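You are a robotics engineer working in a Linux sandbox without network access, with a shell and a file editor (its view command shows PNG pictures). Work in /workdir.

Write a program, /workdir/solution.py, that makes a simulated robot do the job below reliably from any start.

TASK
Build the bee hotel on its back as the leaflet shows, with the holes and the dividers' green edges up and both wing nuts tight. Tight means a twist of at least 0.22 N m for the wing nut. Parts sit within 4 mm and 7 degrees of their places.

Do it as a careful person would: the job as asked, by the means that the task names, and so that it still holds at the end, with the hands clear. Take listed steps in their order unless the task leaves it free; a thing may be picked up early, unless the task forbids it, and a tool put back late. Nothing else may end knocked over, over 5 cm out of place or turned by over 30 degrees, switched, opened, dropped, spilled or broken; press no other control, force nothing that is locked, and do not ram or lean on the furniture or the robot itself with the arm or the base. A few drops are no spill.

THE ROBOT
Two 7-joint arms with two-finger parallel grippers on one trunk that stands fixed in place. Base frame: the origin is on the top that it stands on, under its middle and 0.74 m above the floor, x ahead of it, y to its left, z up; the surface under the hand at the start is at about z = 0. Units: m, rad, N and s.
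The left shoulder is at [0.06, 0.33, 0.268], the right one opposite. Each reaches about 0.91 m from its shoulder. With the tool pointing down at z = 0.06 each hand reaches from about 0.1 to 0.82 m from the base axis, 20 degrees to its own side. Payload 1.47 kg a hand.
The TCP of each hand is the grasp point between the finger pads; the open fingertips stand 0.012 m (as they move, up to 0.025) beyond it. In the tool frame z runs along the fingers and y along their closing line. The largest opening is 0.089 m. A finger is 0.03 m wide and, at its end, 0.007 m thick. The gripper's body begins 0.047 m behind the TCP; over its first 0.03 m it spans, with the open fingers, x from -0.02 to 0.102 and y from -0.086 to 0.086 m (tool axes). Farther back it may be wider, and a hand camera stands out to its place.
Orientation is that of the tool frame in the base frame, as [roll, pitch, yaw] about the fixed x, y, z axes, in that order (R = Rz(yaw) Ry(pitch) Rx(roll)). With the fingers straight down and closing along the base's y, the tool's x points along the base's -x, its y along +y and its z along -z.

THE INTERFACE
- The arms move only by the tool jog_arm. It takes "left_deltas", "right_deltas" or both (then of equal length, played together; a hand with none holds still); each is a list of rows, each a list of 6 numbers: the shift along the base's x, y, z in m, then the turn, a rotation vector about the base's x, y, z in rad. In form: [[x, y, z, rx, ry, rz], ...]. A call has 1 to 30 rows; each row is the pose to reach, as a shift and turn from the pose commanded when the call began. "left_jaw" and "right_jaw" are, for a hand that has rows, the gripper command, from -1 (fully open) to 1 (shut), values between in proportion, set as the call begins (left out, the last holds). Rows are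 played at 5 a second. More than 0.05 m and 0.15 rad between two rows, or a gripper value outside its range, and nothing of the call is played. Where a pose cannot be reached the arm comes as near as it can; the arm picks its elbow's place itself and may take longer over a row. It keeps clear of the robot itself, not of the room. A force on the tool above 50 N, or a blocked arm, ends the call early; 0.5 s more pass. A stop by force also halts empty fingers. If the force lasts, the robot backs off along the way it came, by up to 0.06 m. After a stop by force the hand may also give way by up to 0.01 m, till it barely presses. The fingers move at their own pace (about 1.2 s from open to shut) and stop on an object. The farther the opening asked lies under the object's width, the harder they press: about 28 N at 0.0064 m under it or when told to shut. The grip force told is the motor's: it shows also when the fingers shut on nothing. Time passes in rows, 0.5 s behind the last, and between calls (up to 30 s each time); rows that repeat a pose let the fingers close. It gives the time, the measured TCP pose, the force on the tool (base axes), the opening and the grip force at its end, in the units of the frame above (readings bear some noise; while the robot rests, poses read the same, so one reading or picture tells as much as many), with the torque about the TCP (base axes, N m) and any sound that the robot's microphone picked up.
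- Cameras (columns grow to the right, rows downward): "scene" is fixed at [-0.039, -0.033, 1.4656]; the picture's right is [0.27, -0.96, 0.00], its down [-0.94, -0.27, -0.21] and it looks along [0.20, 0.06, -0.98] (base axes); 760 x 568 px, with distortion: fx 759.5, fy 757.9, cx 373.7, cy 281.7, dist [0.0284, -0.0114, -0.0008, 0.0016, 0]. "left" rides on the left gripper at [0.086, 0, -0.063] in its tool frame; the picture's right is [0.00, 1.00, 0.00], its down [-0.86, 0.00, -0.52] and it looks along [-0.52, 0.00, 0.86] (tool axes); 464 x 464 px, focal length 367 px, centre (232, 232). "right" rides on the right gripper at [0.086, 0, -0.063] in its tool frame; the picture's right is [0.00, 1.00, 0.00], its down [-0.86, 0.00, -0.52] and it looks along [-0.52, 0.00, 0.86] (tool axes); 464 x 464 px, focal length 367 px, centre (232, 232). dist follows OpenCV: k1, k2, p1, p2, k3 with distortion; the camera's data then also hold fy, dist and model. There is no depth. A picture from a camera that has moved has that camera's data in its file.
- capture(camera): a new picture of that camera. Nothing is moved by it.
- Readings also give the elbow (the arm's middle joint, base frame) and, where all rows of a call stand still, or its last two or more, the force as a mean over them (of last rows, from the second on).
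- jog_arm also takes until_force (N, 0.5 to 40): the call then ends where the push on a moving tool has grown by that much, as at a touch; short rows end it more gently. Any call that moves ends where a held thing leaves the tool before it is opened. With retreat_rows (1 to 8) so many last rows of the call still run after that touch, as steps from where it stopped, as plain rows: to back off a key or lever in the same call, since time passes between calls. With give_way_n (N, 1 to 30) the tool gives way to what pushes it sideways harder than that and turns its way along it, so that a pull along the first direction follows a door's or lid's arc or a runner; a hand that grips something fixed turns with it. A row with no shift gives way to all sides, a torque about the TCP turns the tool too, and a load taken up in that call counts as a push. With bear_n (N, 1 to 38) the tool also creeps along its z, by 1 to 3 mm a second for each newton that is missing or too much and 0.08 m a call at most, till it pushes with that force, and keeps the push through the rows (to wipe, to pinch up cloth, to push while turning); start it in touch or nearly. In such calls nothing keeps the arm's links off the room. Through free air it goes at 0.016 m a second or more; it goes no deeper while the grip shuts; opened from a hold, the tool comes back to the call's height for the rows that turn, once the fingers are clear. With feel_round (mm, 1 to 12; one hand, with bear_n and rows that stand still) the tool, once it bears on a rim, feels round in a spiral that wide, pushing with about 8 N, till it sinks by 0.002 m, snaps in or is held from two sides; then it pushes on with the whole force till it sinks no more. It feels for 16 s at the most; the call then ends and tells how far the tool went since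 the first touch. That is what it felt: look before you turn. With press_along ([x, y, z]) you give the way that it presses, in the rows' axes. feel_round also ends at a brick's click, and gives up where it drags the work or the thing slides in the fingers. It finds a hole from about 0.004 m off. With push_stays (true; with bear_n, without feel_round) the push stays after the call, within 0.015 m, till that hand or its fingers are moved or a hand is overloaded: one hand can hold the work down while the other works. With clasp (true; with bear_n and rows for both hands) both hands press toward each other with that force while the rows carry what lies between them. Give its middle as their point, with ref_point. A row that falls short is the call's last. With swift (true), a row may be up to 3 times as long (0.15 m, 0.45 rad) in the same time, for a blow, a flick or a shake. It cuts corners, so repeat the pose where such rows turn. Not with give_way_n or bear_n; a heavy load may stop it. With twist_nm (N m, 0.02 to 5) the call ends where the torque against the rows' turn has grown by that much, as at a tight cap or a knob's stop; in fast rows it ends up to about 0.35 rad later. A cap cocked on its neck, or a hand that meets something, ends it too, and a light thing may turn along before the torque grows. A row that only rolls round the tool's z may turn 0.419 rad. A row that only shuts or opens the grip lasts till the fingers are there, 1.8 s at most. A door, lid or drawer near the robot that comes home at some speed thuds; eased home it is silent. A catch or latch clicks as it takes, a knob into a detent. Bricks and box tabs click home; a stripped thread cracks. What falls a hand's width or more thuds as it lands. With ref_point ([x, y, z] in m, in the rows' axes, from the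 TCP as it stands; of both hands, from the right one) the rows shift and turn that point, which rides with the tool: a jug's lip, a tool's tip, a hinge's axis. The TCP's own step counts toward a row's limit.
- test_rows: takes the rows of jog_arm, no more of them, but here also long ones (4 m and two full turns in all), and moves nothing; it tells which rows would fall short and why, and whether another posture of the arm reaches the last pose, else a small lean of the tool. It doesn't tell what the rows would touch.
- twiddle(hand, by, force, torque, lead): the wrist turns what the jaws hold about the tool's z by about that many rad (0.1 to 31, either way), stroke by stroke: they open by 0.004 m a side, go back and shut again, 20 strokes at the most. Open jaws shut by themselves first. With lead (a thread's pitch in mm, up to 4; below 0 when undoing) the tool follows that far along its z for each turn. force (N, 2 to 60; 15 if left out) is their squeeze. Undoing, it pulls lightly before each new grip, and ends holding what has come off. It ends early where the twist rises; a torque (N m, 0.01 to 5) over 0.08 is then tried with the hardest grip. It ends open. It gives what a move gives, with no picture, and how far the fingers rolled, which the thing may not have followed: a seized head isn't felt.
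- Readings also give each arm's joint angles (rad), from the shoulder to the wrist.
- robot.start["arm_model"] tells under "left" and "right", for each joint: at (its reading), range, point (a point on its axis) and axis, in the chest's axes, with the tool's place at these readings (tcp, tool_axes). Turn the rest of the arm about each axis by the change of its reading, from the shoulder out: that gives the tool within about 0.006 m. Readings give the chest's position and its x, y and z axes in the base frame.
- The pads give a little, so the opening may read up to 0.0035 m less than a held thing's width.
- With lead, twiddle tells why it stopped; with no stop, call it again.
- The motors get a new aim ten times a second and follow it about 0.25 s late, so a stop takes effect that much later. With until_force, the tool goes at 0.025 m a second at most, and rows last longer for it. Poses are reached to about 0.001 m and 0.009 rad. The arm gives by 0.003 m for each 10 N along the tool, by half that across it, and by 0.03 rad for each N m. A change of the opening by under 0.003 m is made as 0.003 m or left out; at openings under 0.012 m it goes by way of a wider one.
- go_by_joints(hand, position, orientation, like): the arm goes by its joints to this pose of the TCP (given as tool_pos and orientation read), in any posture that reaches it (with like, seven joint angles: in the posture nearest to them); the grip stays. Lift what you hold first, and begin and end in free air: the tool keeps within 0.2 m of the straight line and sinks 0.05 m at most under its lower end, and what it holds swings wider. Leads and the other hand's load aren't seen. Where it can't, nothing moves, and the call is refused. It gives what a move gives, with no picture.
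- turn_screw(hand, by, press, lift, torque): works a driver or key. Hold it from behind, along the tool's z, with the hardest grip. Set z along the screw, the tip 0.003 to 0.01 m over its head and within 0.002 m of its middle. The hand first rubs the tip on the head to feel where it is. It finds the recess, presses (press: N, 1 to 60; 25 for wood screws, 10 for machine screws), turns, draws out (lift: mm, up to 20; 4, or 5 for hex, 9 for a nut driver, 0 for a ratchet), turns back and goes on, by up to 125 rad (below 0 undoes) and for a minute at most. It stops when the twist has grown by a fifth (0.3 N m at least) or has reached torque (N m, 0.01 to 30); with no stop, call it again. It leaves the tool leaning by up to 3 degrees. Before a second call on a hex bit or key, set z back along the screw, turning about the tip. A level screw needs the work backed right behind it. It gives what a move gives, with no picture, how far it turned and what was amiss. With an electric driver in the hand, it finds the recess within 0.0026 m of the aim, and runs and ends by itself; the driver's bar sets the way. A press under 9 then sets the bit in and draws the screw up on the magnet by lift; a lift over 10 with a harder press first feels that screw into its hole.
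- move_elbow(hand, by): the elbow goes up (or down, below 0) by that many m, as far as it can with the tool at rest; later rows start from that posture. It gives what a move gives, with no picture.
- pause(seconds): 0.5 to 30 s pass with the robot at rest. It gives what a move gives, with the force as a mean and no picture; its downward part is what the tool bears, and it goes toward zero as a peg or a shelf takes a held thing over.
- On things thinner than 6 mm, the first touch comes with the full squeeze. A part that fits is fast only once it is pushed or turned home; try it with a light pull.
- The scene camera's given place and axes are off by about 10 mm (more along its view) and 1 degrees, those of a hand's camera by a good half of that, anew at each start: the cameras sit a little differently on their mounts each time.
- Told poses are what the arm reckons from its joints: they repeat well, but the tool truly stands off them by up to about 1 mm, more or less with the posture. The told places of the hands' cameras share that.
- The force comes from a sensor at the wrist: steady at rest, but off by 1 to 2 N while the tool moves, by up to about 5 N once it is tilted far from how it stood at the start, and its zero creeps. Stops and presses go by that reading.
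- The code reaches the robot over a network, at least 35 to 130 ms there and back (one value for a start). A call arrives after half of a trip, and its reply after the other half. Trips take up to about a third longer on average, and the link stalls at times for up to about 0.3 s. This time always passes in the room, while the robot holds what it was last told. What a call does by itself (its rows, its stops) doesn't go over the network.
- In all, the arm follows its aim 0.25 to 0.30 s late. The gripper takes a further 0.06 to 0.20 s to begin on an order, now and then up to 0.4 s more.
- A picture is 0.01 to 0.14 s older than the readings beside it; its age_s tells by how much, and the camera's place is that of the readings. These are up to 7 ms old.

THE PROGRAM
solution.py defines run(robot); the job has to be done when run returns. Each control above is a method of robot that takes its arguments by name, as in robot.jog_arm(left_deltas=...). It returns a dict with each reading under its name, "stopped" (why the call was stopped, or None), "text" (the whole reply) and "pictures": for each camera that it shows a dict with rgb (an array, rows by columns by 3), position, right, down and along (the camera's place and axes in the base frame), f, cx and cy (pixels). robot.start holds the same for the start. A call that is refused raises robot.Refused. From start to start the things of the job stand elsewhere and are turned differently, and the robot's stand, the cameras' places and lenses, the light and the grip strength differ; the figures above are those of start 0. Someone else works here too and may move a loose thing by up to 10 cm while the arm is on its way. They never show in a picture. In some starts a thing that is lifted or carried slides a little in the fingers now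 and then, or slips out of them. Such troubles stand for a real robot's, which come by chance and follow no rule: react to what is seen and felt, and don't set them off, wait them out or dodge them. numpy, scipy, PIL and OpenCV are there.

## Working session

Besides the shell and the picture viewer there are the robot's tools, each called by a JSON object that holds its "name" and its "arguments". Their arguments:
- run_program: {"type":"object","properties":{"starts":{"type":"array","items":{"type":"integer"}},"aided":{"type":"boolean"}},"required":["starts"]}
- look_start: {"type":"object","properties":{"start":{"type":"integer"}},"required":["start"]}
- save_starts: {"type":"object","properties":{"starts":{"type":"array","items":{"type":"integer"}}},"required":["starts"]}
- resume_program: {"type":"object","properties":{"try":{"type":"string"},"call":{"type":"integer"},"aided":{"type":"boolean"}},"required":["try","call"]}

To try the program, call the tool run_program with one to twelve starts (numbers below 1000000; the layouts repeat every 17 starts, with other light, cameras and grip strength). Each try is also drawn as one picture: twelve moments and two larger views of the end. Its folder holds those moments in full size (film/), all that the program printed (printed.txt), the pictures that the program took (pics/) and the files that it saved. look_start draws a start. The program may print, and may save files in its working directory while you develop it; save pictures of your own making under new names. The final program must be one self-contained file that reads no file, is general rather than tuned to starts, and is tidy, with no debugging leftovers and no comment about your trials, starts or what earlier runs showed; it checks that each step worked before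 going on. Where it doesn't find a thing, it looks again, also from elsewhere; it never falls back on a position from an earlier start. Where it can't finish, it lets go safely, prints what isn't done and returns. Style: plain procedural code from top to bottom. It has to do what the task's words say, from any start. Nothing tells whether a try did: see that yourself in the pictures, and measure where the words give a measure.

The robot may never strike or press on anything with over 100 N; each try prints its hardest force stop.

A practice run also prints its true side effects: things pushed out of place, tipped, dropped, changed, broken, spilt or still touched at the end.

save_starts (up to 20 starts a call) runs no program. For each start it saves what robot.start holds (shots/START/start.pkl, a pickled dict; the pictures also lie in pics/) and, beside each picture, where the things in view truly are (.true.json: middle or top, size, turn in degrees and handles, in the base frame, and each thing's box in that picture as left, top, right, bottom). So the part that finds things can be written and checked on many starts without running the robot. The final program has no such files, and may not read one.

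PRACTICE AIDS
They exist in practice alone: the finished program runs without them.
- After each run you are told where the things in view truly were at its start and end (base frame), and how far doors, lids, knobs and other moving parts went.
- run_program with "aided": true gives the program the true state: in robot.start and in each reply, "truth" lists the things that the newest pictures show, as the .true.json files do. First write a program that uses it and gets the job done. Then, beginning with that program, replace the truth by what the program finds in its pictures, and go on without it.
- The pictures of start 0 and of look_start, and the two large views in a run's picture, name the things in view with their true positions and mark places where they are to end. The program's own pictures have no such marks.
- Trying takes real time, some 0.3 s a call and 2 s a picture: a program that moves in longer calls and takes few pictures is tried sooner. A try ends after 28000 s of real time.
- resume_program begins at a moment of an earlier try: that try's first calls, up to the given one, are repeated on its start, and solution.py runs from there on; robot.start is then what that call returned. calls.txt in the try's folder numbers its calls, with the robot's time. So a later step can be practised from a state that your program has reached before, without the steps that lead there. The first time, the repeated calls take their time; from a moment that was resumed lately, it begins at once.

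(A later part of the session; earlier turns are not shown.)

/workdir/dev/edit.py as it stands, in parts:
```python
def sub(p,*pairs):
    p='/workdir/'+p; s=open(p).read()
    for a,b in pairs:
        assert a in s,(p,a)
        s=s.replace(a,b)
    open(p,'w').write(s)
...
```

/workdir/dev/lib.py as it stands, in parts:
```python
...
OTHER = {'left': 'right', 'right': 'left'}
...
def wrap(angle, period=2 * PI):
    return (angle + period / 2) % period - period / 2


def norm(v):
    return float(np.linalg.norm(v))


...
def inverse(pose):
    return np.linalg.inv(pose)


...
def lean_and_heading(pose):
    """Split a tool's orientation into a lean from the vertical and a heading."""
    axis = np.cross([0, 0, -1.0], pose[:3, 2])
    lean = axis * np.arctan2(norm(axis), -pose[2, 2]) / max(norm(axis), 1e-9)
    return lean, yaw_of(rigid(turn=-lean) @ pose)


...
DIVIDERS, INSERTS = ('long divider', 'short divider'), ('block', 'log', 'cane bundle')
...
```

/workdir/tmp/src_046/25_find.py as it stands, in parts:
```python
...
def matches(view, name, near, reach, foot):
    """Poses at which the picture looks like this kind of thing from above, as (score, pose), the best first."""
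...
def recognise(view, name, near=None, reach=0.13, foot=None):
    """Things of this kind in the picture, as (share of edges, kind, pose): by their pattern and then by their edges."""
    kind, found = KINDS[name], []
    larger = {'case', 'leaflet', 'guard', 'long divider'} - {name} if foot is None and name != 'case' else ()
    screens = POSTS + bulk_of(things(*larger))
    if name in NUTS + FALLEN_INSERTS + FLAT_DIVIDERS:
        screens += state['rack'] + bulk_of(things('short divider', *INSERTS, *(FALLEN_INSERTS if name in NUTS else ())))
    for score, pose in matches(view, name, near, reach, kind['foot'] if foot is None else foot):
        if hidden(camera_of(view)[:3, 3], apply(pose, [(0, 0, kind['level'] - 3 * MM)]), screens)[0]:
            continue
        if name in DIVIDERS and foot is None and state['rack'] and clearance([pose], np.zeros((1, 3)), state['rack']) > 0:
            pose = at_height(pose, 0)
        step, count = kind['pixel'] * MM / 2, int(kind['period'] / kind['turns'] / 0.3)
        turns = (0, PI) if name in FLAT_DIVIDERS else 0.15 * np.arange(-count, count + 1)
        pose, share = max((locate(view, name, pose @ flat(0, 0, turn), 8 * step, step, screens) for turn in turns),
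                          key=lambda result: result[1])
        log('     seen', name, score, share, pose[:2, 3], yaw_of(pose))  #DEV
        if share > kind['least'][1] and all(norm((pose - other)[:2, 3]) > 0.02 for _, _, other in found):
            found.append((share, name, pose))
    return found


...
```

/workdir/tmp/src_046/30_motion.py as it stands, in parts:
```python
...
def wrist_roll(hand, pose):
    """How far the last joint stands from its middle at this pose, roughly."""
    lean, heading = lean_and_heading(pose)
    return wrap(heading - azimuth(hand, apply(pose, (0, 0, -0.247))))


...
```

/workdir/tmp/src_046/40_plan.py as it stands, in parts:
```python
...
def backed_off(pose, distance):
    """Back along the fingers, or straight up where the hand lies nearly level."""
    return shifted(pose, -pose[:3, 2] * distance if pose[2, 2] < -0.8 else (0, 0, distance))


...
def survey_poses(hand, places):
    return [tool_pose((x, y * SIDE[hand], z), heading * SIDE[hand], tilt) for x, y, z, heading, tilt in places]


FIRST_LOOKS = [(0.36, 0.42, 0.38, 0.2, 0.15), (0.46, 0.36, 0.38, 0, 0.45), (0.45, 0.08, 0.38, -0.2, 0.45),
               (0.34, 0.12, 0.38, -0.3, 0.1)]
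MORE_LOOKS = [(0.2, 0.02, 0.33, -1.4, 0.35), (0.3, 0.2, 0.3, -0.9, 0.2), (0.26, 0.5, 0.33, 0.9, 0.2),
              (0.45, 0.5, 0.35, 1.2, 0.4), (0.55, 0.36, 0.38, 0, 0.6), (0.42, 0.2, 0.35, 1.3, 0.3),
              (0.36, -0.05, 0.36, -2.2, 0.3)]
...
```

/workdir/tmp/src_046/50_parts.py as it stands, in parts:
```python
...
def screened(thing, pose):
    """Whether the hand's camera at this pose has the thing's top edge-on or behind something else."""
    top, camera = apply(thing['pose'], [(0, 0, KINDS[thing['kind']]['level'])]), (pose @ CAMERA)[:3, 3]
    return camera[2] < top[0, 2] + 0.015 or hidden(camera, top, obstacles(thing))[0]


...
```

View /workdir/tmp/a.png

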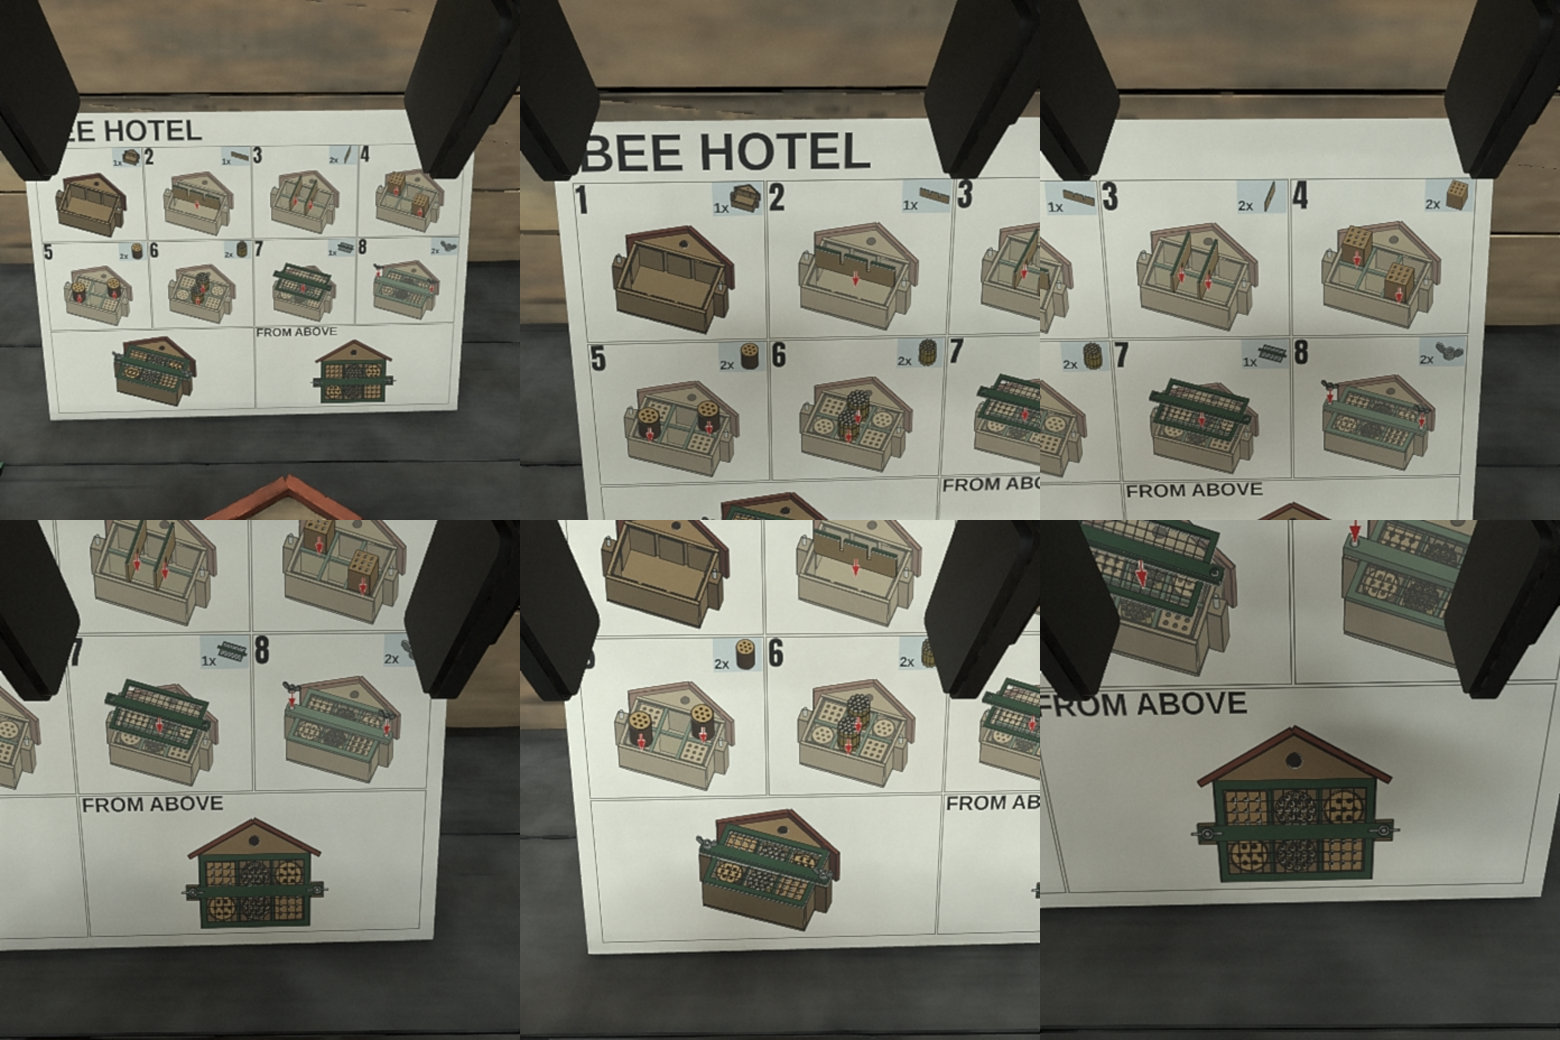

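```bash
cd /workdir; python3 dev/build.py --final; wc solution.py; python3 -m pyflakes solution.py 2>&1 | head; cat > dev/lint.py <<'EOF'
import ast,re,sys
src=open('/workdir/solution.py').read(); tree=ast.parse(src)
words=re.findall(r'\w+',src)
for n in tree.body:
    names=[n.name] if isinstance(n,(ast.FunctionDef,ast.ClassDef)) else [x.id for t in getattr(n,'targets',[]) for x in ast.walk(t) if isinstance(x,ast.Name)]
    for name in names:
        if words.count(name)<2: print('unused global',name)
for f in ast.walk(tree):
    if isinstance(f,ast.FunctionDef):
        st={x.id for x in ast.walk(f) if isinstance(x,ast.Name) and isinstance(x.ctx,ast.Store)}|{a.arg for a in f.args.args}|{h.name for h in ast.walk(f) if isinstance(h,ast.ExceptHandler) and h.name}
        ld={x.id for x in ast.walk(f) if isinstance(x,ast.Name) and isinstance(x.ctx,ast.Load)}
        for s in st-ld-{'_'}: print('unused local',f.name,s)
import builtins
defined={x.id for x in ast.walk(tree) if isinstance(x,ast.Name) and isinstance(x.ctx,ast.Store)}|{n.name for n in ast.walk(tree) if isinstance(n,(ast.FunctionDef,ast.ClassDef,ast.ExceptHandler))}|{a.arg for a in ast.walk(tree) if isinstance(a,ast.arg)}|set(dir(builtins))|{'np','cv2','least_squares','Rotation'}
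print('undefined',{x.id for x in ast.walk(tree) if isinstance(x,ast.Name)}-defined)
for i,l in enumerate(src.splitlines(),1):
    if len(l)>126: print('long',i,len(l))
print([ (i,l) for i,l in enumerate(src.splitlines(),1) if re.search(r'truth|pickle|open\(|DEV|log\(',l)])
print('blank runs',len(re.findall(r'\n{4,}',src)))
EOF
python3 dev/lint.py; sed -n '1,148p' src/10_shapes.py | grep -v "#DEV" | sed -n '1,64p;92,148p'; grep -v "#DEV" src/20_vision.py
```

```text
 1977 12672 96230 solution.py
python3.13: No module named pyflakes
unused global run
unused local recognise score
unused local wrist_roll lean
unused local measure_grip change
unused local measure_case change
undefined set()
long 714 127
long 980 128
long 1149 127
long 1222 128
[(594, "        image = np.dstack([100 * np.log(channel(view, 'light') + 0.1), 40 * channel(view, 'wood')])")]
blank runs 0
# ---------------------------------------------------------------- the parts' shapes (given in mm)

def prism(outline, bottom, top):
    """A convex upright solid as planes; inside, every plane gives a value below zero."""
    outline = np.array(outline, float) * MM
    along = np.roll(outline, -1, 0) - outline
    normals = np.c_[along[:, 1], -along[:, 0]] / np.linalg.norm(along, axis=1)[:, None]
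    normals *= np.sign(np.sum(normals * (outline - outline.mean(0)), 1))[:, None]
    sides = np.c_[normals, np.zeros(len(normals)), -np.sum(normals * outline, 1)]
    return np.vstack([sides, [0, 0, 1, -top * MM], [0, 0, -1, bottom * MM]])


def rectangle(x0, x1, y0, y1):
    return [(x0, y0), (x1, y0), (x1, y1), (x0, y1)]


def circle(x, y, r, count=16):
    return [(x + r * np.cos(a), y + r * np.sin(a)) for a in np.arange(count) * 2 * PI / count]


def ring(r, count):
    return circle(0, 0, r, count)


def box(x0, x1, y0, y1, z0, z1):
    return prism(rectangle(x0, x1, y0, y1), z0, z1)


def loop(outline, z):
    return [((*a, z), (*b, z)) for a, b in zip(outline, outline[1:] + outline[:1])]


def uprights(outline, z0, z1):
    return [((*a, z0), (*a, z1)) for a in outline]


def make_shape(solids, lines, spacing=3.0):
    """Solids that hide things, and points with tangents along the edges that show in a picture."""
    points, tangents = [], []
    for a, b in np.array(lines, float):
        count = max(1, int(norm(b - a) / spacing))
        points.append(a + np.outer((np.arange(count) + 0.5) / count, b - a))
        tangents.append(np.tile((b - a) / norm(b - a), (count, 1)))
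    return {'solids': solids, 'points': np.vstack(points) * MM, 'tangents': np.vstack(tangents)}


def placed(solids, pose):
    return [planes @ inverse(pose) for planes in solids]


def fingertip(width):
    """How far the fingers reach beyond the TCP; they swing on links as they shut."""
    return -0.0298 + np.sqrt(0.055 ** 2 - (width / 2 - 0.009) ** 2)


def finger_solids(width):
    half, tip = width / 2 / MM, fingertip(width) / MM
    return [box(-17.5, 17.5, s * (half - 1.0), s * (half + thick), tip - 90, end)
            for s in (1, -1) for thick, end in ((11, tip + 1.5), (34, tip - 22))]


RIM, FLOOR, STUD_X, STUD_TOP = 74 * MM, 8 * MM, 104 * MM, 105 * MM




def divider_shape(strips):
    """The green strips on top; their short ends count several times."""
    outlines = [loop(rectangle(a, b, -3.05, 3.05), 66) for a, b in strips]
    return make_shape([], [edge for outline in outlines for edge in outline[0::2] + 4 * outline[1::2]], 1.5)


def flat_divider_shape(half, slots):
    """A divider on its face, with its green edge toward y."""
    outlines = [rectangle(-half, half, -33, 33)] + slots
    lines = [edge for outline in outlines for edge in loop(outline, 6)] + [((-half, 29, 6), (half, 29, 6))]
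    return make_shape([], lines)


def insert_shape(centres, r):
    """The holes in the top; the outer edges are rounded and show less exactly."""
    return make_shape([], [edge for x, y in centres for edge in loop(circle(x, y, r, 8), 65)])


def joined(*shapes):
    return {'solids': [solid for shape in shapes for solid in shape['solids']],
            **{key: np.vstack([shape[key] for shape in shapes]) for key in ('points', 'tangents')}}


def plain_shape(outline, levels=(0, 65)):
    """An insert by its outer edges; a round one has none along its sides."""
    lines = [edge for z in levels for edge in loop(outline, z)] + (uprights(outline, 2, 63) if len(outline) == 4 else [])
    return make_shape([prism(outline, 0, 65)], lines, 2.0)


def lying_shape(outline):
    """An insert on its side, with its holes toward x. From above, a round one is bounded by its flanks."""
    shape = plain_shape(outline)
    if len(outline) > 4:
        flanks = uprights([(0, 23.5), (0, -23.5)], 2, 63)
        shape = make_shape([prism(ring(21, 16), 0, 65)], loop(outline, 65) + loop(outline, 0) + flanks, 2.0)
    return moved_shape(shape, LYING_INSERT)


def guard_shape():
    solids = [box(-115, 115, -10, 10, 5, 17.5)]
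    lines = loop(BAR, 19.5) + loop(FRAME, 5.5) + loop(WINDOW, 5.5)
    for s in (1, -1):
        solids += [box(-91, 91, s * 54, s * 65, 0, 5.5), box(s * 81.5, s * 91, -65, 65, 0, 5.5)]
        lines += 2 * loop(circle(s * 104, 0, 4.7, 12), 18)
    return make_shape(solids, lines)


def nut_side_shape():
    """The outline of a wing nut's wings, which lie along x."""
    lines = [((s * a[0], 1, a[1]), (s * b[0], 1, b[1])) for s in (1, -1) for a, b in zip(WING, WING[1:])]
    return make_shape([prism(ring(6.3, 12), 0, 11)], lines, 1.0)


def nut_top_shape():
    """What shines on a wing nut from above: the top of its hub and the tops of its wings."""
# ---------------------------------------------------------------- pictures

def make_view(picture, hand, tool, width):
    """A hand's picture with the tool's pose; the camera's axes are told more finely than the tool's."""
    left, _, right = np.linalg.svd(np.array([picture['right'], picture['down'], picture['along']]).T)
    tool = rigid(tool[:3, 3])
    tool[:3, :3] = left @ right @ CAMERA[:3, :3].T
    image = cv2.GaussianBlur(picture['rgb'].astype(np.float32), (0, 0), 0.6)
    return {'image': image, 'hand': hand, 'tool': tool, 'width': width,
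            'focal': picture['f'], 'centre': np.array([picture['cx'], picture['cy']]) - 0.5}


def camera_of(view):
    return view['tool'] @ state['mount'][view['hand']]


def project(view, points, camera=None):
    seen = apply(inverse(camera_of(view) if camera is None else camera), points)
    return view['centre'] + view['focal'] * seen[..., :2] / np.maximum(seen[..., 2:], 0.005)


def pixel_rays(view, pixels):
    camera = camera_of(view)
    pixels = (np.asarray(pixels, float) - view['centre']) / view['focal']
    return camera[:3, 3], np.concatenate([pixels, np.ones_like(pixels[..., :1])], -1) @ camera[:3, :3].T


def on_level(view, pixels, z):
    origin, rays = pixel_rays(view, pixels)
    return origin + rays * (z - origin[2]) / np.minimum(rays[..., 2:], -0.02)


def sample(image, pixels):
    pixels = np.asarray(pixels, np.float32)
    return cv2.remap(image, pixels[..., 0], pixels[..., 1], cv2.INTER_LINEAR, borderMode=cv2.BORDER_REPLICATE)


def hidden(origin, points, solids):
    """Which points lie behind one of the solids, as seen from the origin."""
    result = np.zeros(len(points), bool)
    for planes in solids:
        height = planes[:, :3] @ origin + planes[:, 3] + 0.2 * MM
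        slope = (points - origin) @ planes[:, :3].T
        share = -height / np.where(np.abs(slope) < 1e-12, 1e-12, slope)
        enter = np.max(np.where(slope <= -1e-12, share, 0), 1)
        leave = np.min(np.where(slope > -1e-12, share, 1), 1)
        result |= enter < leave
    return result


def in_sight(view, points, solids=(), border=3):
    pixels = project(view, points)
    size = np.array(view['image'].shape[1::-1])
    fingers = placed(finger_solids(view['width']), view['tool']) if view['width'] is not None else []
    inside = np.all((pixels > border) & (pixels < size - 1 - border), 1)
    return inside & ~hidden(camera_of(view)[:3, 3], points, fingers + list(solids))


# ---------------------------------------------------------------- fitting shapes to edges

def edge_profiles(view, shape, pose, span, blockers):
    """Edge strength across each visible edge of the shape, in half pixels up to span to both sides."""
    points = apply(pose, shape['points'])
    keep = in_sight(view, points, placed(shape['solids'], pose) + list(blockers))
    pixels = project(view, points)
    along = project(view, apply(pose, shape['points'] + shape['tangents'] * MM)) - pixels
    length = np.linalg.norm(along, axis=1)
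    keep &= length > 0.3 * np.median(length)
    if keep.sum() < 4:
        return None
    pixels, along = pixels[keep], along[keep] / length[keep, None]
    across = along[:, ::-1] * [1, -1]
    offsets = np.arange(-2 * span - 2, 2 * span + 3) / 2
    grid = pixels[:, None] + across[:, None] * offsets[None, :, None]
    colours = sum(sample(view['image'], grid + along[:, None] * s) for s in (-1, 0, 1)) / 3
    strength = np.linalg.norm(colours[:, 2:] - colours[:, :-2], axis=2)
    return {'view': view, 'index': np.flatnonzero(keep), 'points': shape['points'][keep], 'pixels': pixels,
            'across': across, 'offsets': offsets[1:-1], 'strength': strength}


def pick_edges(profile, span):
    """Take the strong edge nearest to where each point is expected."""
    strength, offsets = profile['strength'], profile['offsets'][1:-1]
    before, here, after = strength[:, :-2], strength[:, 1:-1], strength[:, 2:]
    merit = np.where((here >= before) & (here > after), here, 0) * np.exp(-(offsets / span) ** 2)
    rows, best = np.arange(len(here)), merit.argmax(1)
    before, here, after = before[rows, best], here[rows, best], after[rows, best]
    profile['miss'] = offsets[best] + 0.25 * (after - before) / np.maximum(2 * here - before - after, 1e-6)
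    profile['weight'] = np.clip((here - 3) / 15, 0, 1) * (merit[rows, best] > 0)
    profile['target'] = np.sum(profile['pixels'] * profile['across'], 1) + profile['miss']
    return profile


def edge_misses(profile, pose, camera=None):
    pixels = project(profile['view'], apply(pose, profile['points']), camera)
    return np.sum(pixels * profile['across'], 1) - profile['target']


def robust_step(misses, weights, scales, softness):
    """One robust least-squares solution; scales hold each unknown near zero."""
    count = len(scales)
    start = misses(np.zeros(count))
    slopes = np.stack([(misses(step * 1e-5) - start) / 1e-5 for step in np.eye(count)], 1)
    change = np.zeros(count)
    for _ in range(8):
        weight = weights / (1 + ((start + slopes @ change) / softness) ** 2) ** 2
        normal = slopes.T @ (slopes * weight[:, None]) + np.diag(1 / np.asarray(scales) ** 2)
        change = -np.linalg.solve(normal, slopes.T @ (weight * start))
    return change


def nudged(pose, axes, amounts):
    """The pose shifted along (0 to 2) and turned about (3 to 5) its own axes."""
    change = np.zeros(6)
    change[list(axes)] = amounts
    return pose @ rigid(change[:3], change[3:])


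def search_pose(view, shape, pose, ranges, blockers=()):
    """Try a grid of small changes, given as {axis: (reach, step)}, and keep the one whose edges match best."""
    outline = edge_profiles(view, shape, pose, 0, blockers)
    if outline is None:
        return pose
    steps = [np.arange(-round(reach / step), round(reach / step) + 1) * step for reach, step in ranges.values()]
    grid = np.zeros((np.prod([len(step) for step in steps]), 6))
    grid[:, list(ranges)] = np.stack(np.meshgrid(*steps), -1).reshape(-1, len(ranges))
    dx, dy = (cv2.Sobel(view['image'], cv2.CV_32F, *order) / 8 for order in ((1, 0), (0, 1)))
    power = np.sum(dx * dx + dy * dy, 2) + 1e-6
    weight = np.tanh(np.maximum(np.sqrt(power) - 3, 0) / 20) / power
    directions = np.dstack([np.sum(dx * dx - dy * dy, 2) * weight, np.sum(2 * dx * dy, 2) * weight])
    step_in_pixels = ranges[0][1] * view['focal'] / norm(apply(pose, outline['points'].mean(0)) - camera_of(view)[:3, 3])
    directions = cv2.GaussianBlur(directions.astype(np.float32), (0, 0), max(0.8, 0.5 * step_in_pixels))
    x, y = outline['across'].T
    wanted, scores = np.c_[x * x - y * y, 2 * x * y], []
    for part in np.array_split(grid, len(grid) // 500 + 1):
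        points = outline['points'] @ Rotation.from_rotvec(part[:, 3:]).as_matrix().transpose(0, 2, 1) + part[:, None, :3]
        scores.append(np.sum(sample(directions, project(view, apply(pose, points))) * wanted, (1, 2)))
    offset = np.sum((grid[:, list(ranges)] / [reach for reach, _ in ranges.values()]) ** 2, 1)
    return nudged(pose, range(6), grid[np.argmax(np.concatenate(scores) - 0.01 * offset)])


def fit_pose(view, shape, pose, axes, blockers=(), spans=(3, 2, 2), firm=()):
    """Refine the pose along the given axes, and a little along the firm ones. Also returns the share of points
    that lie on an edge."""
    scales = [0.004 if a < 3 else 0.08 for a in axes] + [0.0001 if a < 3 else 0.001 for a in firm]
    axes, share = list(axes) + list(firm), 0.0
    for span in spans:
        profile = edge_profiles(view, shape, pose, span, blockers)
        if profile is None:
            return pose, 0.0
        weights = pick_edges(profile, span)['weight']
        change = robust_step(lambda change: edge_misses(profile, nudged(pose, axes, change)), weights, scales, span * 0.7)
        pose = nudged(pose, axes, change)
        share = float(np.sum(weights * (np.abs(edge_misses(profile, pose)) < 1.0)) / max(len(weights), 20))
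    return pose, share


def calibrate_camera(views, case):
    """Find where the camera truly sits on its hand, from views of the case and of the open fingers."""
    if len(views) < 3:
        raise Trouble('the case cannot be seen from enough sides')
    hand = views[0]['hand']
    state['mount'][hand] = CAMERA
    fingers = fingers_shape(views[0]['width'])
    bare = [dict(view, tool=np.eye(4), width=None) for view in views]
    first = []
    for view in views:
        pose = search_pose(view, EMPTY_CASE, case, {0: (0.022, 0.002), 1: (0.022, 0.002), 2: (0.012, 0.004), 5: (0.06, 0.02)})
        pose, share = fit_pose(view, EMPTY_CASE, pose, range(6), spans=(4, 3, 2))
        if share > 0.55:
            first.append(pick_edges(edge_profiles(view, EMPTY_CASE, pose, 2, ()), 2))
    if len(first) < 3:
        raise Trouble('the case is not seen well enough to check the %s camera' % hand)
    for softness, finger_span in ((20, 0), (6, 0), (2, 0), (2, 6), (2, 3), (1.5, 2)):
        on_case = first if softness > 2 else [pick_edges(edge_profiles(p['view'], EMPTY_CASE, case, 2, ()), 2) for p in first]
        on_fingers = [edge_profiles(view, fingers, np.eye(4), finger_span, ()) for view in bare if finger_span]
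        on_fingers = [pick_edges(p, finger_span) for p in on_fingers if p is not None]
        slack = softness / max(finger_span, softness)

        def misses(change):
            mount = nudged(state['mount'][hand], range(6), change[:6])
            pose = nudged(case, (0, 1, 5), change[6:])
            return np.concatenate([edge_misses(p, pose, p['view']['tool'] @ mount) for p in on_case]
                                  + [edge_misses(p, np.eye(4), mount) * slack for p in on_fingers])

        weights = np.concatenate([p['weight'] for p in on_case] + [4 * p['weight'] for p in on_fingers])
        change = robust_step(misses, weights, [0.01] * 3 + [0.02] * 3 + [0.02, 0.02, 0.1], softness)
        state['mount'][hand] = nudged(state['mount'][hand], range(6), change[:6])
        case = nudged(case, (0, 1, 5), change[6:])
    return case
```

```bash
cd /workdir; for n in 714 980 1149 1222; do sed -n ${n}p solution.py; done; awk 'length>120' solution.py | wc -l; grep -n "change = inverse" src/5*.py; grep -n "score" src/25_find.py | tail -4
```

```text
    for _, name, pose in sorted(found, key=lambda match: -match[0] - 0.04 * (match[1] == 'lying nut') - (match[1] in INSERTS)):
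    slope = np.arctan2(reach[2], norm(reach[:2])) - np.arccos((span ** 2 + 0.351 ** 2 - 0.298 ** 2) / (2 * span * 0.351)) - 0.22
    rounds += [(1, hand, survey_poses(hand, places)) for places in (FIRST_LOOKS, MORE_LOOKS) for hand in (first, OTHER[first])]
            cost += sum(weight * screened(thing, backed_off(pose, back)) for weight, back in ((0.5, 0), (1, 0.032), (5, 0.085)))
31
src/50_parts.py:212:    change = inverse(start) @ pose
src/55_case.py:21:    change = inverse(case['pose']) @ pose
src/55_case.py:50:        change = inverse(state['aim'][hand]) @ goal
src/55_case.py:128:    change = inverse(case_pose() @ place) @ pose
190:    scores = [paper_at(apply(pose, sheet)) - paper_at(apply(pose, beside)) for pose in poses]
191:    log('   leaflet', max(scores + [0]))  #DEV
192:    if poses and max(scores) > 0.2:
194:        state['things'].append({'kind': 'leaflet', 'pose': poses[int(np.argmax(scores))]})
```

```bash
cd /workdir; cat > dev/e.py <<'EOF'
from edit import *
sub('src/50_parts.py',("    change = inverse(start) @ pose\n","    change = inverse(start) @ pose  #DEV\n"),
("""            cost += sum(weight * screened(thing, backed_off(pose, back)) for weight, back in ((0.5, 0), (1, 0.032), (5, 0.085)))
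""","""            for weight, back in ((0.5, 0), (1, 0.032), (5, 0.085)):
                cost += weight * screened(thing, backed_off(pose, back))
"""))
sub('src/55_case.py',("    change = inverse(case['pose']) @ pose\n","    change = inverse(case['pose']) @ pose  #DEV\n"))
sub('src/30_motion.py',("""    lean, heading = lean_and_heading(pose)
    return wrap(heading - azimuth""","""    return wrap(lean_and_heading(pose)[1] - azimuth"""))
sub('src/25_find.py',("""    for _, name, pose in sorted(found, key=lambda match: -match[0] - 0.04 * (match[1] == 'lying nut') - (match[1] in INSERTS)):
""","""    found.sort(key=lambda match: -match[0] - 0.04 * (match[1] == 'lying nut') - (match[1] in INSERTS))
    for _, name, pose in found:
"""),("    for score, pose in matches(view, name, near, reach, kind['foot'] if foot is None else foot):\n","    for _, pose in matches(view, name, near, reach, kind['foot'] if foot is None else foot):\n        score = _  #DEV\n"))
sub('src/40_plan.py',("""    slope = np.arctan2(reach[2], norm(reach[:2])) - np.arccos((span ** 2 + 0.351 ** 2 - 0.298 ** 2) / (2 * span * 0.351)) - 0.22
""","""    at_wrist = np.arccos((span ** 2 + 0.351 ** 2 - 0.298 ** 2) / (2 * span * 0.351))
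    slope = np.arctan2(reach[2], norm(reach[:2])) - at_wrist - 0.22
"""),
("""    rounds += [(1, hand, survey_poses(hand, places)) for places in (FIRST_LOOKS, MORE_LOOKS) for hand in (first, OTHER[first])]
""","""    for places in (FIRST_LOOKS, MORE_LOOKS):
        rounds += [(1, hand, survey_poses(hand, places)) for hand in (first, OTHER[first])]
"""))
EOF
cd dev; python3 e.py; cd ..; python3 dev/build.py --final; python3 dev/lint.py; python3 dev/build.py
```

```text
unused global run
undefined set()
[(594, "        image = np.dstack([100 * np.log(channel(view, 'light') + 0.1), 40 * channel(view, 'wood')])")]
blank runs 0
```

{"name": "run_program", "arguments": {"starts": [86,87,88,89,90,91,92,93,94,95,96,97], "aided": true}}

```text
start 86: the program ran to its end; ended at 1086 s after 689 calls; force stops 0; side effects: none; picture: runs/047_start86/film.png
truly, at the start (base frame, m): hotel case middle [0.353, 0.007, 0.053], turned -101.0 degrees; long divider middle [0.268, 0.3, 0.039], turned -90.0 degrees; short divider middle [0.192, 0.3, 0.039], turned -90.0 degrees; short divider middle [0.23, 0.3, 0.039], turned -90.0 degrees; drilled block middle [0.294, -0.214, 0.033], turned 20.0 degrees; drilled block middle [0.171, 0.084, 0.033], turned 130.0 degrees; drilled log middle [0.173, -0.223, 0.033], turned 126.0 degrees; drilled log middle [0.193, -0.377, 0.033], turned -101.0 degrees; cane bundle middle [0.412, -0.383, 0.033], turned 145.0 degrees; cane bundle middle [0.374, -0.248, 0.033], turned -110.0 degrees; mesh guard middle [0.497, 0.399, 0.01], turned -63.0 degrees; leaflet middle [0.593, 0.01, 0.133], turned -92.0 degrees
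truly, at the end (base frame, m): hotel case middle [0.353, 0.006, 0.053], turned -101.0 degrees; long divider middle [0.323, 0.011, 0.041], turned -100.0 degrees; short divider middle [0.319, -0.017, 0.041], turned 169.0 degrees; short divider middle [0.329, 0.039, 0.041], turned 169.0 degrees; drilled block middle [0.286, -0.038, 0.041], turned -11.0 degrees; drilled block middle [0.36, 0.062, 0.041], turned 80.0 degrees; drilled log middle [0.341, -0.048, 0.041], turned 79.0 degrees; drilled log middle [0.306, 0.072, 0.041], turned -167.0 degrees; cane bundle middle [0.351, 0.008, 0.041], turned -163.0 degrees; cane bundle middle [0.295, 0.016, 0.041], turned -46.0 degrees; mesh guard middle [0.323, 0.011, 0.086], turned -101.0 degrees; wing nut middle [0.304, -0.091, 0.106], turned 143.0 degrees; wing nut middle [0.342, 0.113, 0.106], turned -98.0 degrees

start 87: the program ran to its end; ended at 901 s after 556 calls; force stops 0; side effects: none; picture: runs/047_start87/film.png
truly, at the start (base frame, m): hotel case middle [0.361, -0.081, 0.053], turned -92.0 degrees; long divider middle [0.318, 0.15, 0.039], turned -90.0 degrees; short divider middle [0.242, 0.15, 0.039], turned -90.0 degrees; short divider middle [0.28, 0.15, 0.039], turned -90.0 degrees; drilled block middle [0.39, -0.518, 0.033], turned -117.0 degrees; drilled log middle [0.157, -0.05, 0.033], turned 64.0 degrees; drilled log middle [0.408, -0.369, 0.033], turned -149.0 degrees; cane bundle middle [0.2, -0.212, 0.033], turned 39.0 degrees; cane bundle middle [0.386, -0.263, 0.033], turned -154.0 degrees; mesh guard middle [0.434, 0.265, 0.01], turned -87.0 degrees; wing nut middle [0.268, -0.251, 0.008], turned -88.0 degrees; wing nut middle [0.268, -0.346, 0.008], turned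 -96.0 degrees; leaflet middle [0.646, -0.059, 0.133], turned -89.0 degrees
truly, at the end (base frame, m): hotel case middle [0.361, -0.082, 0.053], turned -93.0 degrees; long divider middle [0.329, -0.081, 0.041], turned -93.0 degrees; short divider middle [0.329, -0.108, 0.041], turned 177.0 degrees; short divider middle [0.331, -0.053, 0.041], turned -3.0 degrees; drilled block middle [0.299, -0.133, 0.041], turned -3.0 degrees; drilled block middle [0.359, -0.027, 0.041], turned 87.0 degrees; drilled log middle [0.304, -0.023, 0.041], turned 27.0 degrees; drilled log middle [0.354, -0.139, 0.041], turned -89.0 degrees; cane bundle middle [0.357, -0.082, 0.041], turned 91.0 degrees; cane bundle middle [0.302, -0.079, 0.041], turned -157.0 degrees; mesh guard middle [0.33, -0.081, 0.086], turned -93.0 degrees; wing nut middle [0.335, 0.024, 0.106], turned 2.0 degrees; wing nut middle [0.324, -0.184, 0.106], turned 119.0 degrees

start 88: the program ran to its end; ended at 876 s after 547 calls; force stops 0; side effects: none; picture: runs/047_start88/film.png
truly, at the start (base frame, m): hotel case middle [0.4, 0.068, 0.053], turned -82.0 degrees; long divider middle [0.318, 0.35, 0.039], turned -90.0 degrees; short divider middle [0.242, 0.35, 0.039], turned -90.0 degrees; short divider middle [0.28, 0.35, 0.039], turned -90.0 degrees; drilled block middle [0.236, 0.206, 0.033], turned 67.0 degrees; drilled block middle [0.135, -0.197, 0.033], turned 11.0 degrees; drilled log middle [0.238, 0.017, 0.033], turned 19.0 degrees; drilled log middle [0.477, -0.185, 0.033], turned -131.0 degrees; cane bundle middle [0.274, -0.23, 0.033], turned -175.0 degrees; cane bundle middle [0.544, -0.325, 0.033], turned -70.0 degrees; mesh guard middle [0.434, 0.516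, 0.01], turned 94.0 degrees; wing nut middle [0.167, 0.109, 0.008], turned 109.0 degrees; leaflet middle [0.655, 0.2, 0.133], turned -88.0 degrees
truly, at the end (base frame, m): hotel case middle [0.399, 0.068, 0.053], turned -82.0 degrees; long divider middle [0.368, 0.064, 0.041], turned -82.0 degrees; short divider middle [0.365, 0.091, 0.041], turned -172.0 degrees; short divider middle [0.373, 0.036, 0.041], turned -172.0 degrees; drilled block middle [0.349, 0.004, 0.041], turned 98.0 degrees; drilled block middle [0.387, 0.122, 0.041], turned -172.0 degrees; drilled log middle [0.403, 0.011, 0.041], turned 33.0 degrees; drilled log middle [0.332, 0.115, 0.041], turned -77.0 degrees; cane bundle middle [0.341, 0.059, 0.041], turned -148.0 degrees; cane bundle middle [0.395, 0.068, 0.041], turned -17.0 degrees; mesh guard middle [0.368, 0.063, 0.086], turned -82.0 degrees; wing nut middle [0.354, 0.167, 0.106], turned -108.0 degrees; wing nut middle [0.382, -0.039, 0.106], turned 160.0 degrees

start 89: the program ran to its end; ended at 1366 s after 762 calls; force stops 0; side effects: none; picture: runs/047_start89/film.png
truly, at the start (base frame, m): hotel case middle [0.387, 0.114, 0.053], turned 158.0 degrees; long divider middle [0.318, 0.35, 0.039], turned -90.0 degrees; short divider middle [0.242, 0.35, 0.039], turned -90.0 degrees; short divider middle [0.28, 0.35, 0.039], turned -90.0 degrees; drilled block middle [0.231, -0.113, 0.033], turned 54.0 degrees; drilled block middle [0.457, -0.075, 0.033], turned -140.0 degrees; drilled log middle [0.407, -0.195, 0.033], turned 75.0 degrees; drilled log middle [0.169, -0.295, 0.033], turned -24.0 degrees; cane bundle middle [0.389, -0.369, 0.033], turned -137.0 degrees; cane bundle middle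 [0.498, -0.281, 0.033], turned 142.0 degrees; mesh guard middle [0.496, 0.403, 0.01], turned -98.0 degrees; wing nut middle [0.259, -0.269, 0.008], turned 48.0 degrees; wing nut middle [0.158, 0.037, 0.008], turned -101.0 degrees; leaflet middle [0.648, 0.052, 0.133], turned -90.0 degrees
truly, at the end (base frame, m): hotel case middle [0.387, 0.114, 0.053], turned 158.0 degrees; long divider middle [0.399, 0.143, 0.041], turned 158.0 degrees; short divider middle [0.373, 0.153, 0.041], turned 68.0 degrees; short divider middle [0.378, 0.43, 0.006], turned -41.0 degrees; drilled block middle [0.231, -0.113, 0.033], turned 54.0 degrees; drilled block middle [0.457, -0.075, 0.033], turned -140.0 degrees; drilled log middle [0.407, -0.195, 0.033], turned 75.0 degrees; drilled log middle [0.169, -0.295, 0.033], turned -24.0 degrees; cane bundle middle [0.389, -0.369, 0.033], turned -137.0 degrees; cane bundle middle [0.498, -0.281, 0.033], turned 142.0 degrees; mesh guard middle [0.496, 0.403, 0.01], turned -98.0 degrees; wing nut middle [0.259, -0.269, 0.008], turned 48.0 degrees; wing nut middle [0.158, 0.037, 0.008], turned -101.0 degrees
Mishap: the short divider has slipped out of the fingers
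Not finished: the flat short divider is not where it was. Still to be fitted: short divider, block, block, log, log, cane bundle, cane bundle, guard, wing nut, wing nut.

start 90: the program ran to its end; ended at 966 s after 580 calls; force stops 0; side effects: none; picture: runs/047_start90/film.png
truly, at the start (base frame, m): hotel case middle [0.278, 0.126, 0.053], turned -171.0 degrees; long divider middle [0.318, 0.35, 0.039], turned -90.0 degrees; short divider middle [0.242, 0.35, 0.039], turned -90.0 degrees; short divider middle [0.28, 0.35, 0.039], turned -90.0 degrees; drilled block middle [0.317, -0.059, 0.033], turned -163.0 degrees; drilled block middle [0.123, -0.099, 0.033], turned 147.0 degrees; drilled log middle [0.49, 0.109, 0.033], turned 173.0 degrees; drilled log middle [0.316, -0.265, 0.033], turned -174.0 degrees; cane bundle middle [0.437, -0.186, 0.033], turned 48.0 degrees; cane bundle middle [0.469, -0.033, 0.033], turned 85.0 degrees; mesh guard middle [0.56, 0.465, 0.01], turned -148.0 degrees; wing nut middle [0.405, -0.3, 0.008], turned -80.0 degrees; wing nut middle [0.233, -0.361, 0.008], turned 43.0 degrees; leaflet middle [0.671, 0.108, 0.133], turned -92.0 degrees
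truly, at the end (base frame, m): hotel case middle [0.276, 0.124, 0.053], turned -171.0 degrees; long divider middle [0.272, 0.155, 0.041], turned -171.0 degrees; short divider middle [0.244, 0.151, 0.041], turned -81.0 degrees; short divider middle [0.299, 0.16, 0.041], turned -81.0 degrees; drilled block middle [0.331, 0.136, 0.041], turned -170.0 degrees; drilled block middle [0.212, 0.174, 0.041], turned 98.0 degrees; drilled log middle [0.22, 0.118, 0.041], turned -106.0 degrees; drilled log middle [0.322, 0.19, 0.041], turned -171.0 degrees; cane bundle middle [0.275, 0.127, 0.041], turned 75.0 degrees; cane bundle middle [0.267, 0.182, 0.041], turned 123.0 degrees; mesh guard middle [0.272, 0.155, 0.086], turned -171.0 degrees; wing nut middle [0.374, 0.171, 0.106], turned -138.0 degrees; wing nut middle [0.169, 0.139, 0.106], turned -79.0 degrees

start 91: the program ran to its end; ended at 984 s after 589 calls; force stops 0; side effects: none; picture: runs/047_start91/film.png
truly, at the start (base frame, m): hotel case middle [0.22, 0.06, 0.053], turned -13.0 degrees; long divider middle [0.318, 0.35, 0.039], turned -90.0 degrees; short divider middle [0.242, 0.35, 0.039], turned -90.0 degrees; short divider middle [0.28, 0.35, 0.039], turned -90.0 degrees; drilled block middle [0.367, -0.219, 0.033], turned 164.0 degrees; drilled block middle [0.435, -0.058, 0.033], turned 151.0 degrees; drilled log middle [0.252, -0.152, 0.033], turned 151.0 degrees; drilled log middle [0.406, -0.346, 0.033], turned 68.0 degrees; cane bundle middle [0.341, -0.128, 0.033], turned 39.0 degrees; cane bundle middle [0.23, -0.271, 0.033], turned -102.0 degrees; mesh guard middle [0.572, 0.469, 0.01], turned -158.0 degrees; wing nut middle [0.514, -0.225, 0.008], turned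 -119.0 degrees; leaflet middle [0.656, 0.133, 0.133], turned -91.0 degrees
truly, at the end (base frame, m): hotel case middle [0.222, 0.06, 0.053], turned -12.0 degrees; long divider middle [0.215, 0.029, 0.041], turned -12.0 degrees; short divider middle [0.189, 0.035, 0.041], turned 77.0 degrees; short divider middle [0.242, 0.023, 0.041], turned 78.0 degrees; drilled block middle [0.167, 0.069, 0.041], turned 167.0 degrees; drilled block middle [0.263, -0.01, 0.041], turned 78.0 degrees; drilled log middle [0.276, 0.043, 0.041], turned -128.0 degrees; cane bundle middle [0.208, 0.003, 0.041], turned 47.0 degrees; cane bundle middle [0.222, 0.055, 0.041], turned -77.0 degrees; mesh guard middle [0.215, 0.029, 0.086], turned 167.0 degrees; wing nut middle [0.317, 0.008, 0.106], turned 53.0 degrees

start 92: the program ran to its end; ended at 896 s after 566 calls; force stops 0; side effects: none; picture: runs/047_start92/film.png
truly, at the start (base frame, m): hotel case middle [0.241, 0.043, 0.053], turned 115.0 degrees; long divider middle [0.318, 0.3, 0.039], turned -90.0 degrees; short divider middle [0.242, 0.3, 0.039], turned -90.0 degrees; short divider middle [0.28, 0.3, 0.039], turned -90.0 degrees; drilled block middle [0.321, -0.368, 0.033], turned -144.0 degrees; drilled block middle [0.411, -0.213, 0.033], turned 118.0 degrees; drilled log middle [0.168, -0.27, 0.033], turned -2.0 degrees; drilled log middle [0.585, -0.311, 0.033], turned 98.0 degrees; cane bundle middle [0.427, -0.139, 0.033], turned 0.0 degrees; cane bundle middle [0.498, 0.082, 0.033], turned 102.0 degrees; mesh guard middle [0.441, 0.354, 0.01], turned -88.0 degrees; wing nut middle [0.467, -0.044, 0.008], turned 151.0 degrees; wing nut middle [0.279, -0.277, 0.008], turned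 167.0 degrees; leaflet middle [0.655, 0.01, 0.133], turned -93.0 degrees
truly, at the end (base frame, m): hotel case middle [0.233, 0.043, 0.053], turned 110.0 degrees; short divider middle [0.252, 0.08, 0.041], turned 20.0 degrees; short divider middle [0.271, 0.027, 0.041], turned -160.0 degrees; drilled block middle [0.269, 0.115, 0.041], turned -68.0 degrees; drilled block middle [0.256, -0.007, 0.041], turned -70.0 degrees; drilled log middle [0.307, 0.01, 0.041], turned 44.0 degrees; drilled log middle [0.216, 0.096, 0.041], turned 171.0 degrees; cane bundle middle [0.236, 0.043, 0.041], turned 44.0 degrees; cane bundle middle [0.289, 0.063, 0.041], turned 103.0 degrees; mesh guard middle [0.261, 0.054, 0.086], turned 109.0 degrees

start 93: the program ran to its end; ended at 924 s after 579 calls; force stops 0; side effects: none; picture: runs/047_start93/film.png
truly, at the start (base frame, m): hotel case middle [0.331, 0.152, 0.053], turned -72.0 degrees; long divider middle [0.268, 0.4, 0.039], turned -90.0 degrees; short divider middle [0.192, 0.4, 0.039], turned -90.0 degrees; short divider middle [0.23, 0.4, 0.039], turned -90.0 degrees; drilled block middle [0.35, -0.297, 0.033], turned 173.0 degrees; drilled block middle [0.161, 0.115, 0.033], turned -77.0 degrees; drilled log middle [0.373, -0.128, 0.033], turned 3.0 degrees; drilled log middle [0.405, -0.049, 0.033], turned 105.0 degrees; cane bundle middle [0.263, -0.169, 0.033], turned -80.0 degrees; cane bundle middle [0.187, -0.162, 0.033], turned -120.0 degrees; mesh guard middle [0.506, 0.516, 0.01], turned -163.0 degrees; wing nut middle [0.111, 0.18, 0.008], turned 88.0 degrees; wing nut middle [0.091, 0.104, 0.008], turned 135.0 degrees; leaflet middle [0.589, 0.085, 0.133], turned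 -85.0 degrees
truly, at the end (base frame, m): hotel case middle [0.332, 0.155, 0.053], turned -74.0 degrees; long divider middle [0.303, 0.147, 0.041], turned -74.0 degrees; short divider middle [0.294, 0.173, 0.041], turned 16.0 degrees; short divider middle [0.31, 0.119, 0.041], turned 16.0 degrees; drilled block middle [0.291, 0.085, 0.041], turned -74.0 degrees; drilled block middle [0.315, 0.207, 0.041], turned 16.0 degrees; drilled log middle [0.26, 0.192, 0.041], turned 40.0 degrees; drilled log middle [0.344, 0.101, 0.041], turned 100.0 degrees; cane bundle middle [0.329, 0.155, 0.041], turned -79.0 degrees; cane bundle middle [0.275, 0.138, 0.041], turned -133.0 degrees; mesh guard middle [0.303, 0.147, 0.086], turned 106.0 degrees; wing nut middle [0.273, 0.246, 0.106], turned -98.0 degrees; wing nut middle [0.331, 0.047, 0.106], turned 169.0 degrees

start 94: the program ran to its end; ended at 2023 s after 1251 calls; force stops 0; side effects: none; picture: runs/047_start94/film.png
truly, at the start (base frame, m): hotel case middle [0.421, 0.014, 0.053], turned -93.0 degrees; long divider middle [0.318, 0.25, 0.039], turned -90.0 degrees; short divider middle [0.242, 0.25, 0.039], turned -90.0 degrees; short divider middle [0.28, 0.25, 0.039], turned -90.0 degrees; drilled block middle [0.319, -0.267, 0.033], turned -126.0 degrees; drilled block middle [0.223, 0.084, 0.033], turned 139.0 degrees; drilled log middle [0.274, -0.378, 0.033], turned 72.0 degrees; cane bundle middle [0.186, -0.048, 0.033], turned -102.0 degrees; cane bundle middle [0.555, -0.381, 0.033], turned 120.0 degrees; mesh guard middle [0.547, 0.3, 0.01], turned -135.0 degrees; wing nut middle [0.351, -0.178, 0.008], turned 179.0 degrees; wing nut middle [0.462, -0.154, 0.008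], turned -176.0 degrees; leaflet middle [0.657, -0.116, 0.133], turned -94.0 degrees
truly, at the end (base frame, m): hotel case middle [0.42, 0.014, 0.053], turned -94.0 degrees; long divider middle [0.389, 0.016, 0.041], turned -94.0 degrees; short divider middle [0.387, -0.011, 0.041], turned 176.0 degrees; short divider middle [0.392, 0.044, 0.041], turned -4.0 degrees; drilled block middle [0.421, 0.071, 0.041], turned -93.0 degrees; drilled block middle [0.358, -0.037, 0.041], turned 87.0 degrees; drilled log middle [0.414, -0.041, 0.041], turned 92.0 degrees; drilled log middle [0.364, 0.074, 0.041], turned 147.0 degrees; cane bundle middle [0.361, 0.019, 0.041], turned -101.0 degrees; cane bundle middle [0.417, 0.014, 0.041], turned 153.0 degrees; mesh guard middle [0.39, 0.015, 0.086], turned 86.0 degrees; wing nut middle [0.383, -0.088, 0.106], turned 149.0 degrees; wing nut middle [0.521, -0.134, 0.01], turned 141.0 degrees; leaflet middle [0.657, -0.116, 0.133], turned -94.0 degrees
Not finished: the standing nut cannot be reached. Still to be fitted: wing nut.

start 95: the program ran to its end; ended at 949 s after 592 calls; force stops 0; side effects: none; picture: runs/047_start95/film.png
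truly, at the start (base frame, m): hotel case middle [0.385, 0.023, 0.053], turned -87.0 degrees; long divider middle [0.318, 0.25, 0.039], turned -90.0 degrees; short divider middle [0.242, 0.25, 0.039], turned -90.0 degrees; short divider middle [0.28, 0.25, 0.039], turned -90.0 degrees; drilled block middle [0.613, -0.258, 0.033], turned -175.0 degrees; drilled block middle [0.212, -0.341, 0.033], turned -161.0 degrees; drilled log middle [0.545, -0.236, 0.033], turned 86.0 degrees; drilled log middle [0.146, -0.131, 0.033], turned -148.0 degrees; cane bundle middle [0.328, -0.3, 0.033], turned -131.0 degrees; cane bundle middle [0.343, -0.183, 0.033], turned 66.0 degrees; mesh guard middle [0.445, 0.309, 0.01], turned -93.0 degrees; wing nut middle [0.252, -0.143, 0.008], turned 123.0 degrees; wing nut middle [0.203, 0.086, 0.008], turned 71.0 degrees; leaflet middle [0.637, 0.05, 0.133], turned -90.0 degrees
truly, at the end (base frame, m): hotel case middle [0.385, 0.023, 0.053], turned -88.0 degrees; long divider middle [0.354, 0.021, 0.041], turned -88.0 degrees; short divider middle [0.356, -0.006, 0.041], turned -178.0 degrees; short divider middle [0.354, 0.05, 0.041], turned 2.0 degrees; drilled block middle [0.329, -0.036, 0.041], turned -87.0 degrees; drilled block middle [0.379, 0.078, 0.041], turned -88.0 degrees; drilled log middle [0.324, 0.077, 0.041], turned 152.0 degrees; drilled log middle [0.386, -0.034, 0.041], turned -153.0 degrees; cane bundle middle [0.382, 0.022, 0.041], turned -83.0 degrees; cane bundle middle [0.325, 0.021, 0.041], turned 96.0 degrees; mesh guard middle [0.353, 0.021, 0.086], turned 92.0 degrees; wing nut middle [0.35, 0.126, 0.106], turned 6.0 degrees; wing nut middle [0.358, -0.082, 0.106], turned 155.0 degrees

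start 96: the program ran to its end; ended at 1090 s after 664 calls; force stops 0; side effects: none; picture: runs/047_start96/film.png
truly, at the start (base frame, m): hotel case middle [0.382, 0.116, 0.053], turned -89.0 degrees; long divider middle [0.318, 0.35, 0.039], turned -90.0 degrees; short divider middle [0.242, 0.35, 0.039], turned -90.0 degrees; short divider middle [0.28, 0.35, 0.039], turned -90.0 degrees; drilled block middle [0.208, -0.02, 0.033], turned 38.0 degrees; drilled block middle [0.371, -0.133, 0.033], turned 102.0 degrees; drilled log middle [0.147, -0.113, 0.033], turned 17.0 degrees; drilled log middle [0.316, -0.215, 0.033], turned 64.0 degrees; cane bundle middle [0.57, -0.246, 0.033], turned -175.0 degrees; cane bundle middle [0.405, -0.275, 0.033], turned -152.0 degrees; mesh guard middle [0.455, 0.407, 0.01], turned -93.0 degrees; wing nut middle [0.386, -0.033, 0.008], turned 159.0 degrees; wing nut middle [0.19, 0.17, 0.008], turned -36.0 degrees; leaflet middle [0.652, 0.161, 0.133], turned -89.0 degrees
truly, at the end (base frame, m): hotel case middle [0.382, 0.115, 0.053], turned -89.0 degrees; long divider middle [0.351, 0.115, 0.041], turned -89.0 degrees; short divider middle [0.35, 0.142, 0.041], turned -179.0 degrees; short divider middle [0.352, 0.086, 0.041], turned -179.0 degrees; drilled block middle [0.378, 0.17, 0.041], turned 91.0 degrees; drilled block middle [0.323, 0.059, 0.041], turned -179.0 degrees; drilled log middle [0.38, 0.059, 0.041], turned -23.0 degrees; drilled log middle [0.321, 0.17, 0.041], turned 96.0 degrees; cane bundle middle [0.378, 0.114, 0.041], turned -152.0 degrees; cane bundle middle [0.322, 0.113, 0.041], turned 157.0 degrees; mesh guard middle [0.35, 0.114, 0.086], turned 91.0 degrees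; wing nut middle [0.348, 0.218, 0.106], turned -174.0 degrees; wing nut middle [0.353, 0.01, 0.106], turned -117.0 degrees

start 97: the program ran to its end; ended at 992 s after 620 calls; force stops 0; side effects: none; picture: runs/047_start97/film.png
truly, at the start (base frame, m): hotel case middle [0.406, 0.11, 0.053], turned -77.0 degrees; long divider middle [0.318, 0.35, 0.039], turned -90.0 degrees; short divider middle [0.242, 0.35, 0.039], turned -90.0 degrees; short divider middle [0.28, 0.35, 0.039], turned -90.0 degrees; drilled block middle [0.214, 0.202, 0.033], turned 104.0 degrees; drilled block middle [0.278, -0.187, 0.033], turned -144.0 degrees; drilled log middle [0.221, -0.038, 0.033], turned -96.0 degrees; drilled log middle [0.459, -0.114, 0.033], turned -63.0 degrees; cane bundle middle [0.327, -0.296, 0.033], turned 50.0 degrees; cane bundle middle [0.489, -0.271, 0.033], turned 76.0 degrees; mesh guard middle [0.421, 0.425, 0.01], turned -84.0 degrees; wing nut middle [0.131, -0.036, 0.008], turned -19.0 degrees; wing nut middle [0.174, -0.221, 0.008], turned -123.0 degrees; leaflet middle [0.661, 0.095, 0.133], turned -93.0 degrees
truly, at the end (base frame, m): hotel case middle [0.406, 0.108, 0.053], turned -78.0 degrees; long divider middle [0.375, 0.102, 0.041], turned -78.0 degrees; short divider middle [0.37, 0.128, 0.041], turned 13.0 degrees; short divider middle [0.382, 0.074, 0.041], turned -168.0 degrees; drilled block middle [0.36, 0.041, 0.041], turned 101.0 degrees; drilled block middle [0.391, 0.162, 0.041], turned -78.0 degrees; drilled log middle [0.337, 0.15, 0.041], turned -18.0 degrees; cane bundle middle [0.348, 0.094, 0.041], turned 106.0 degrees; cane bundle middle [0.401, 0.108, 0.041], turned 98.0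 degrees; mesh guard middle [0.375, 0.101, 0.086], turned 102.0 degrees; wing nut middle [0.353, 0.203, 0.106], turned 16.0 degrees
```

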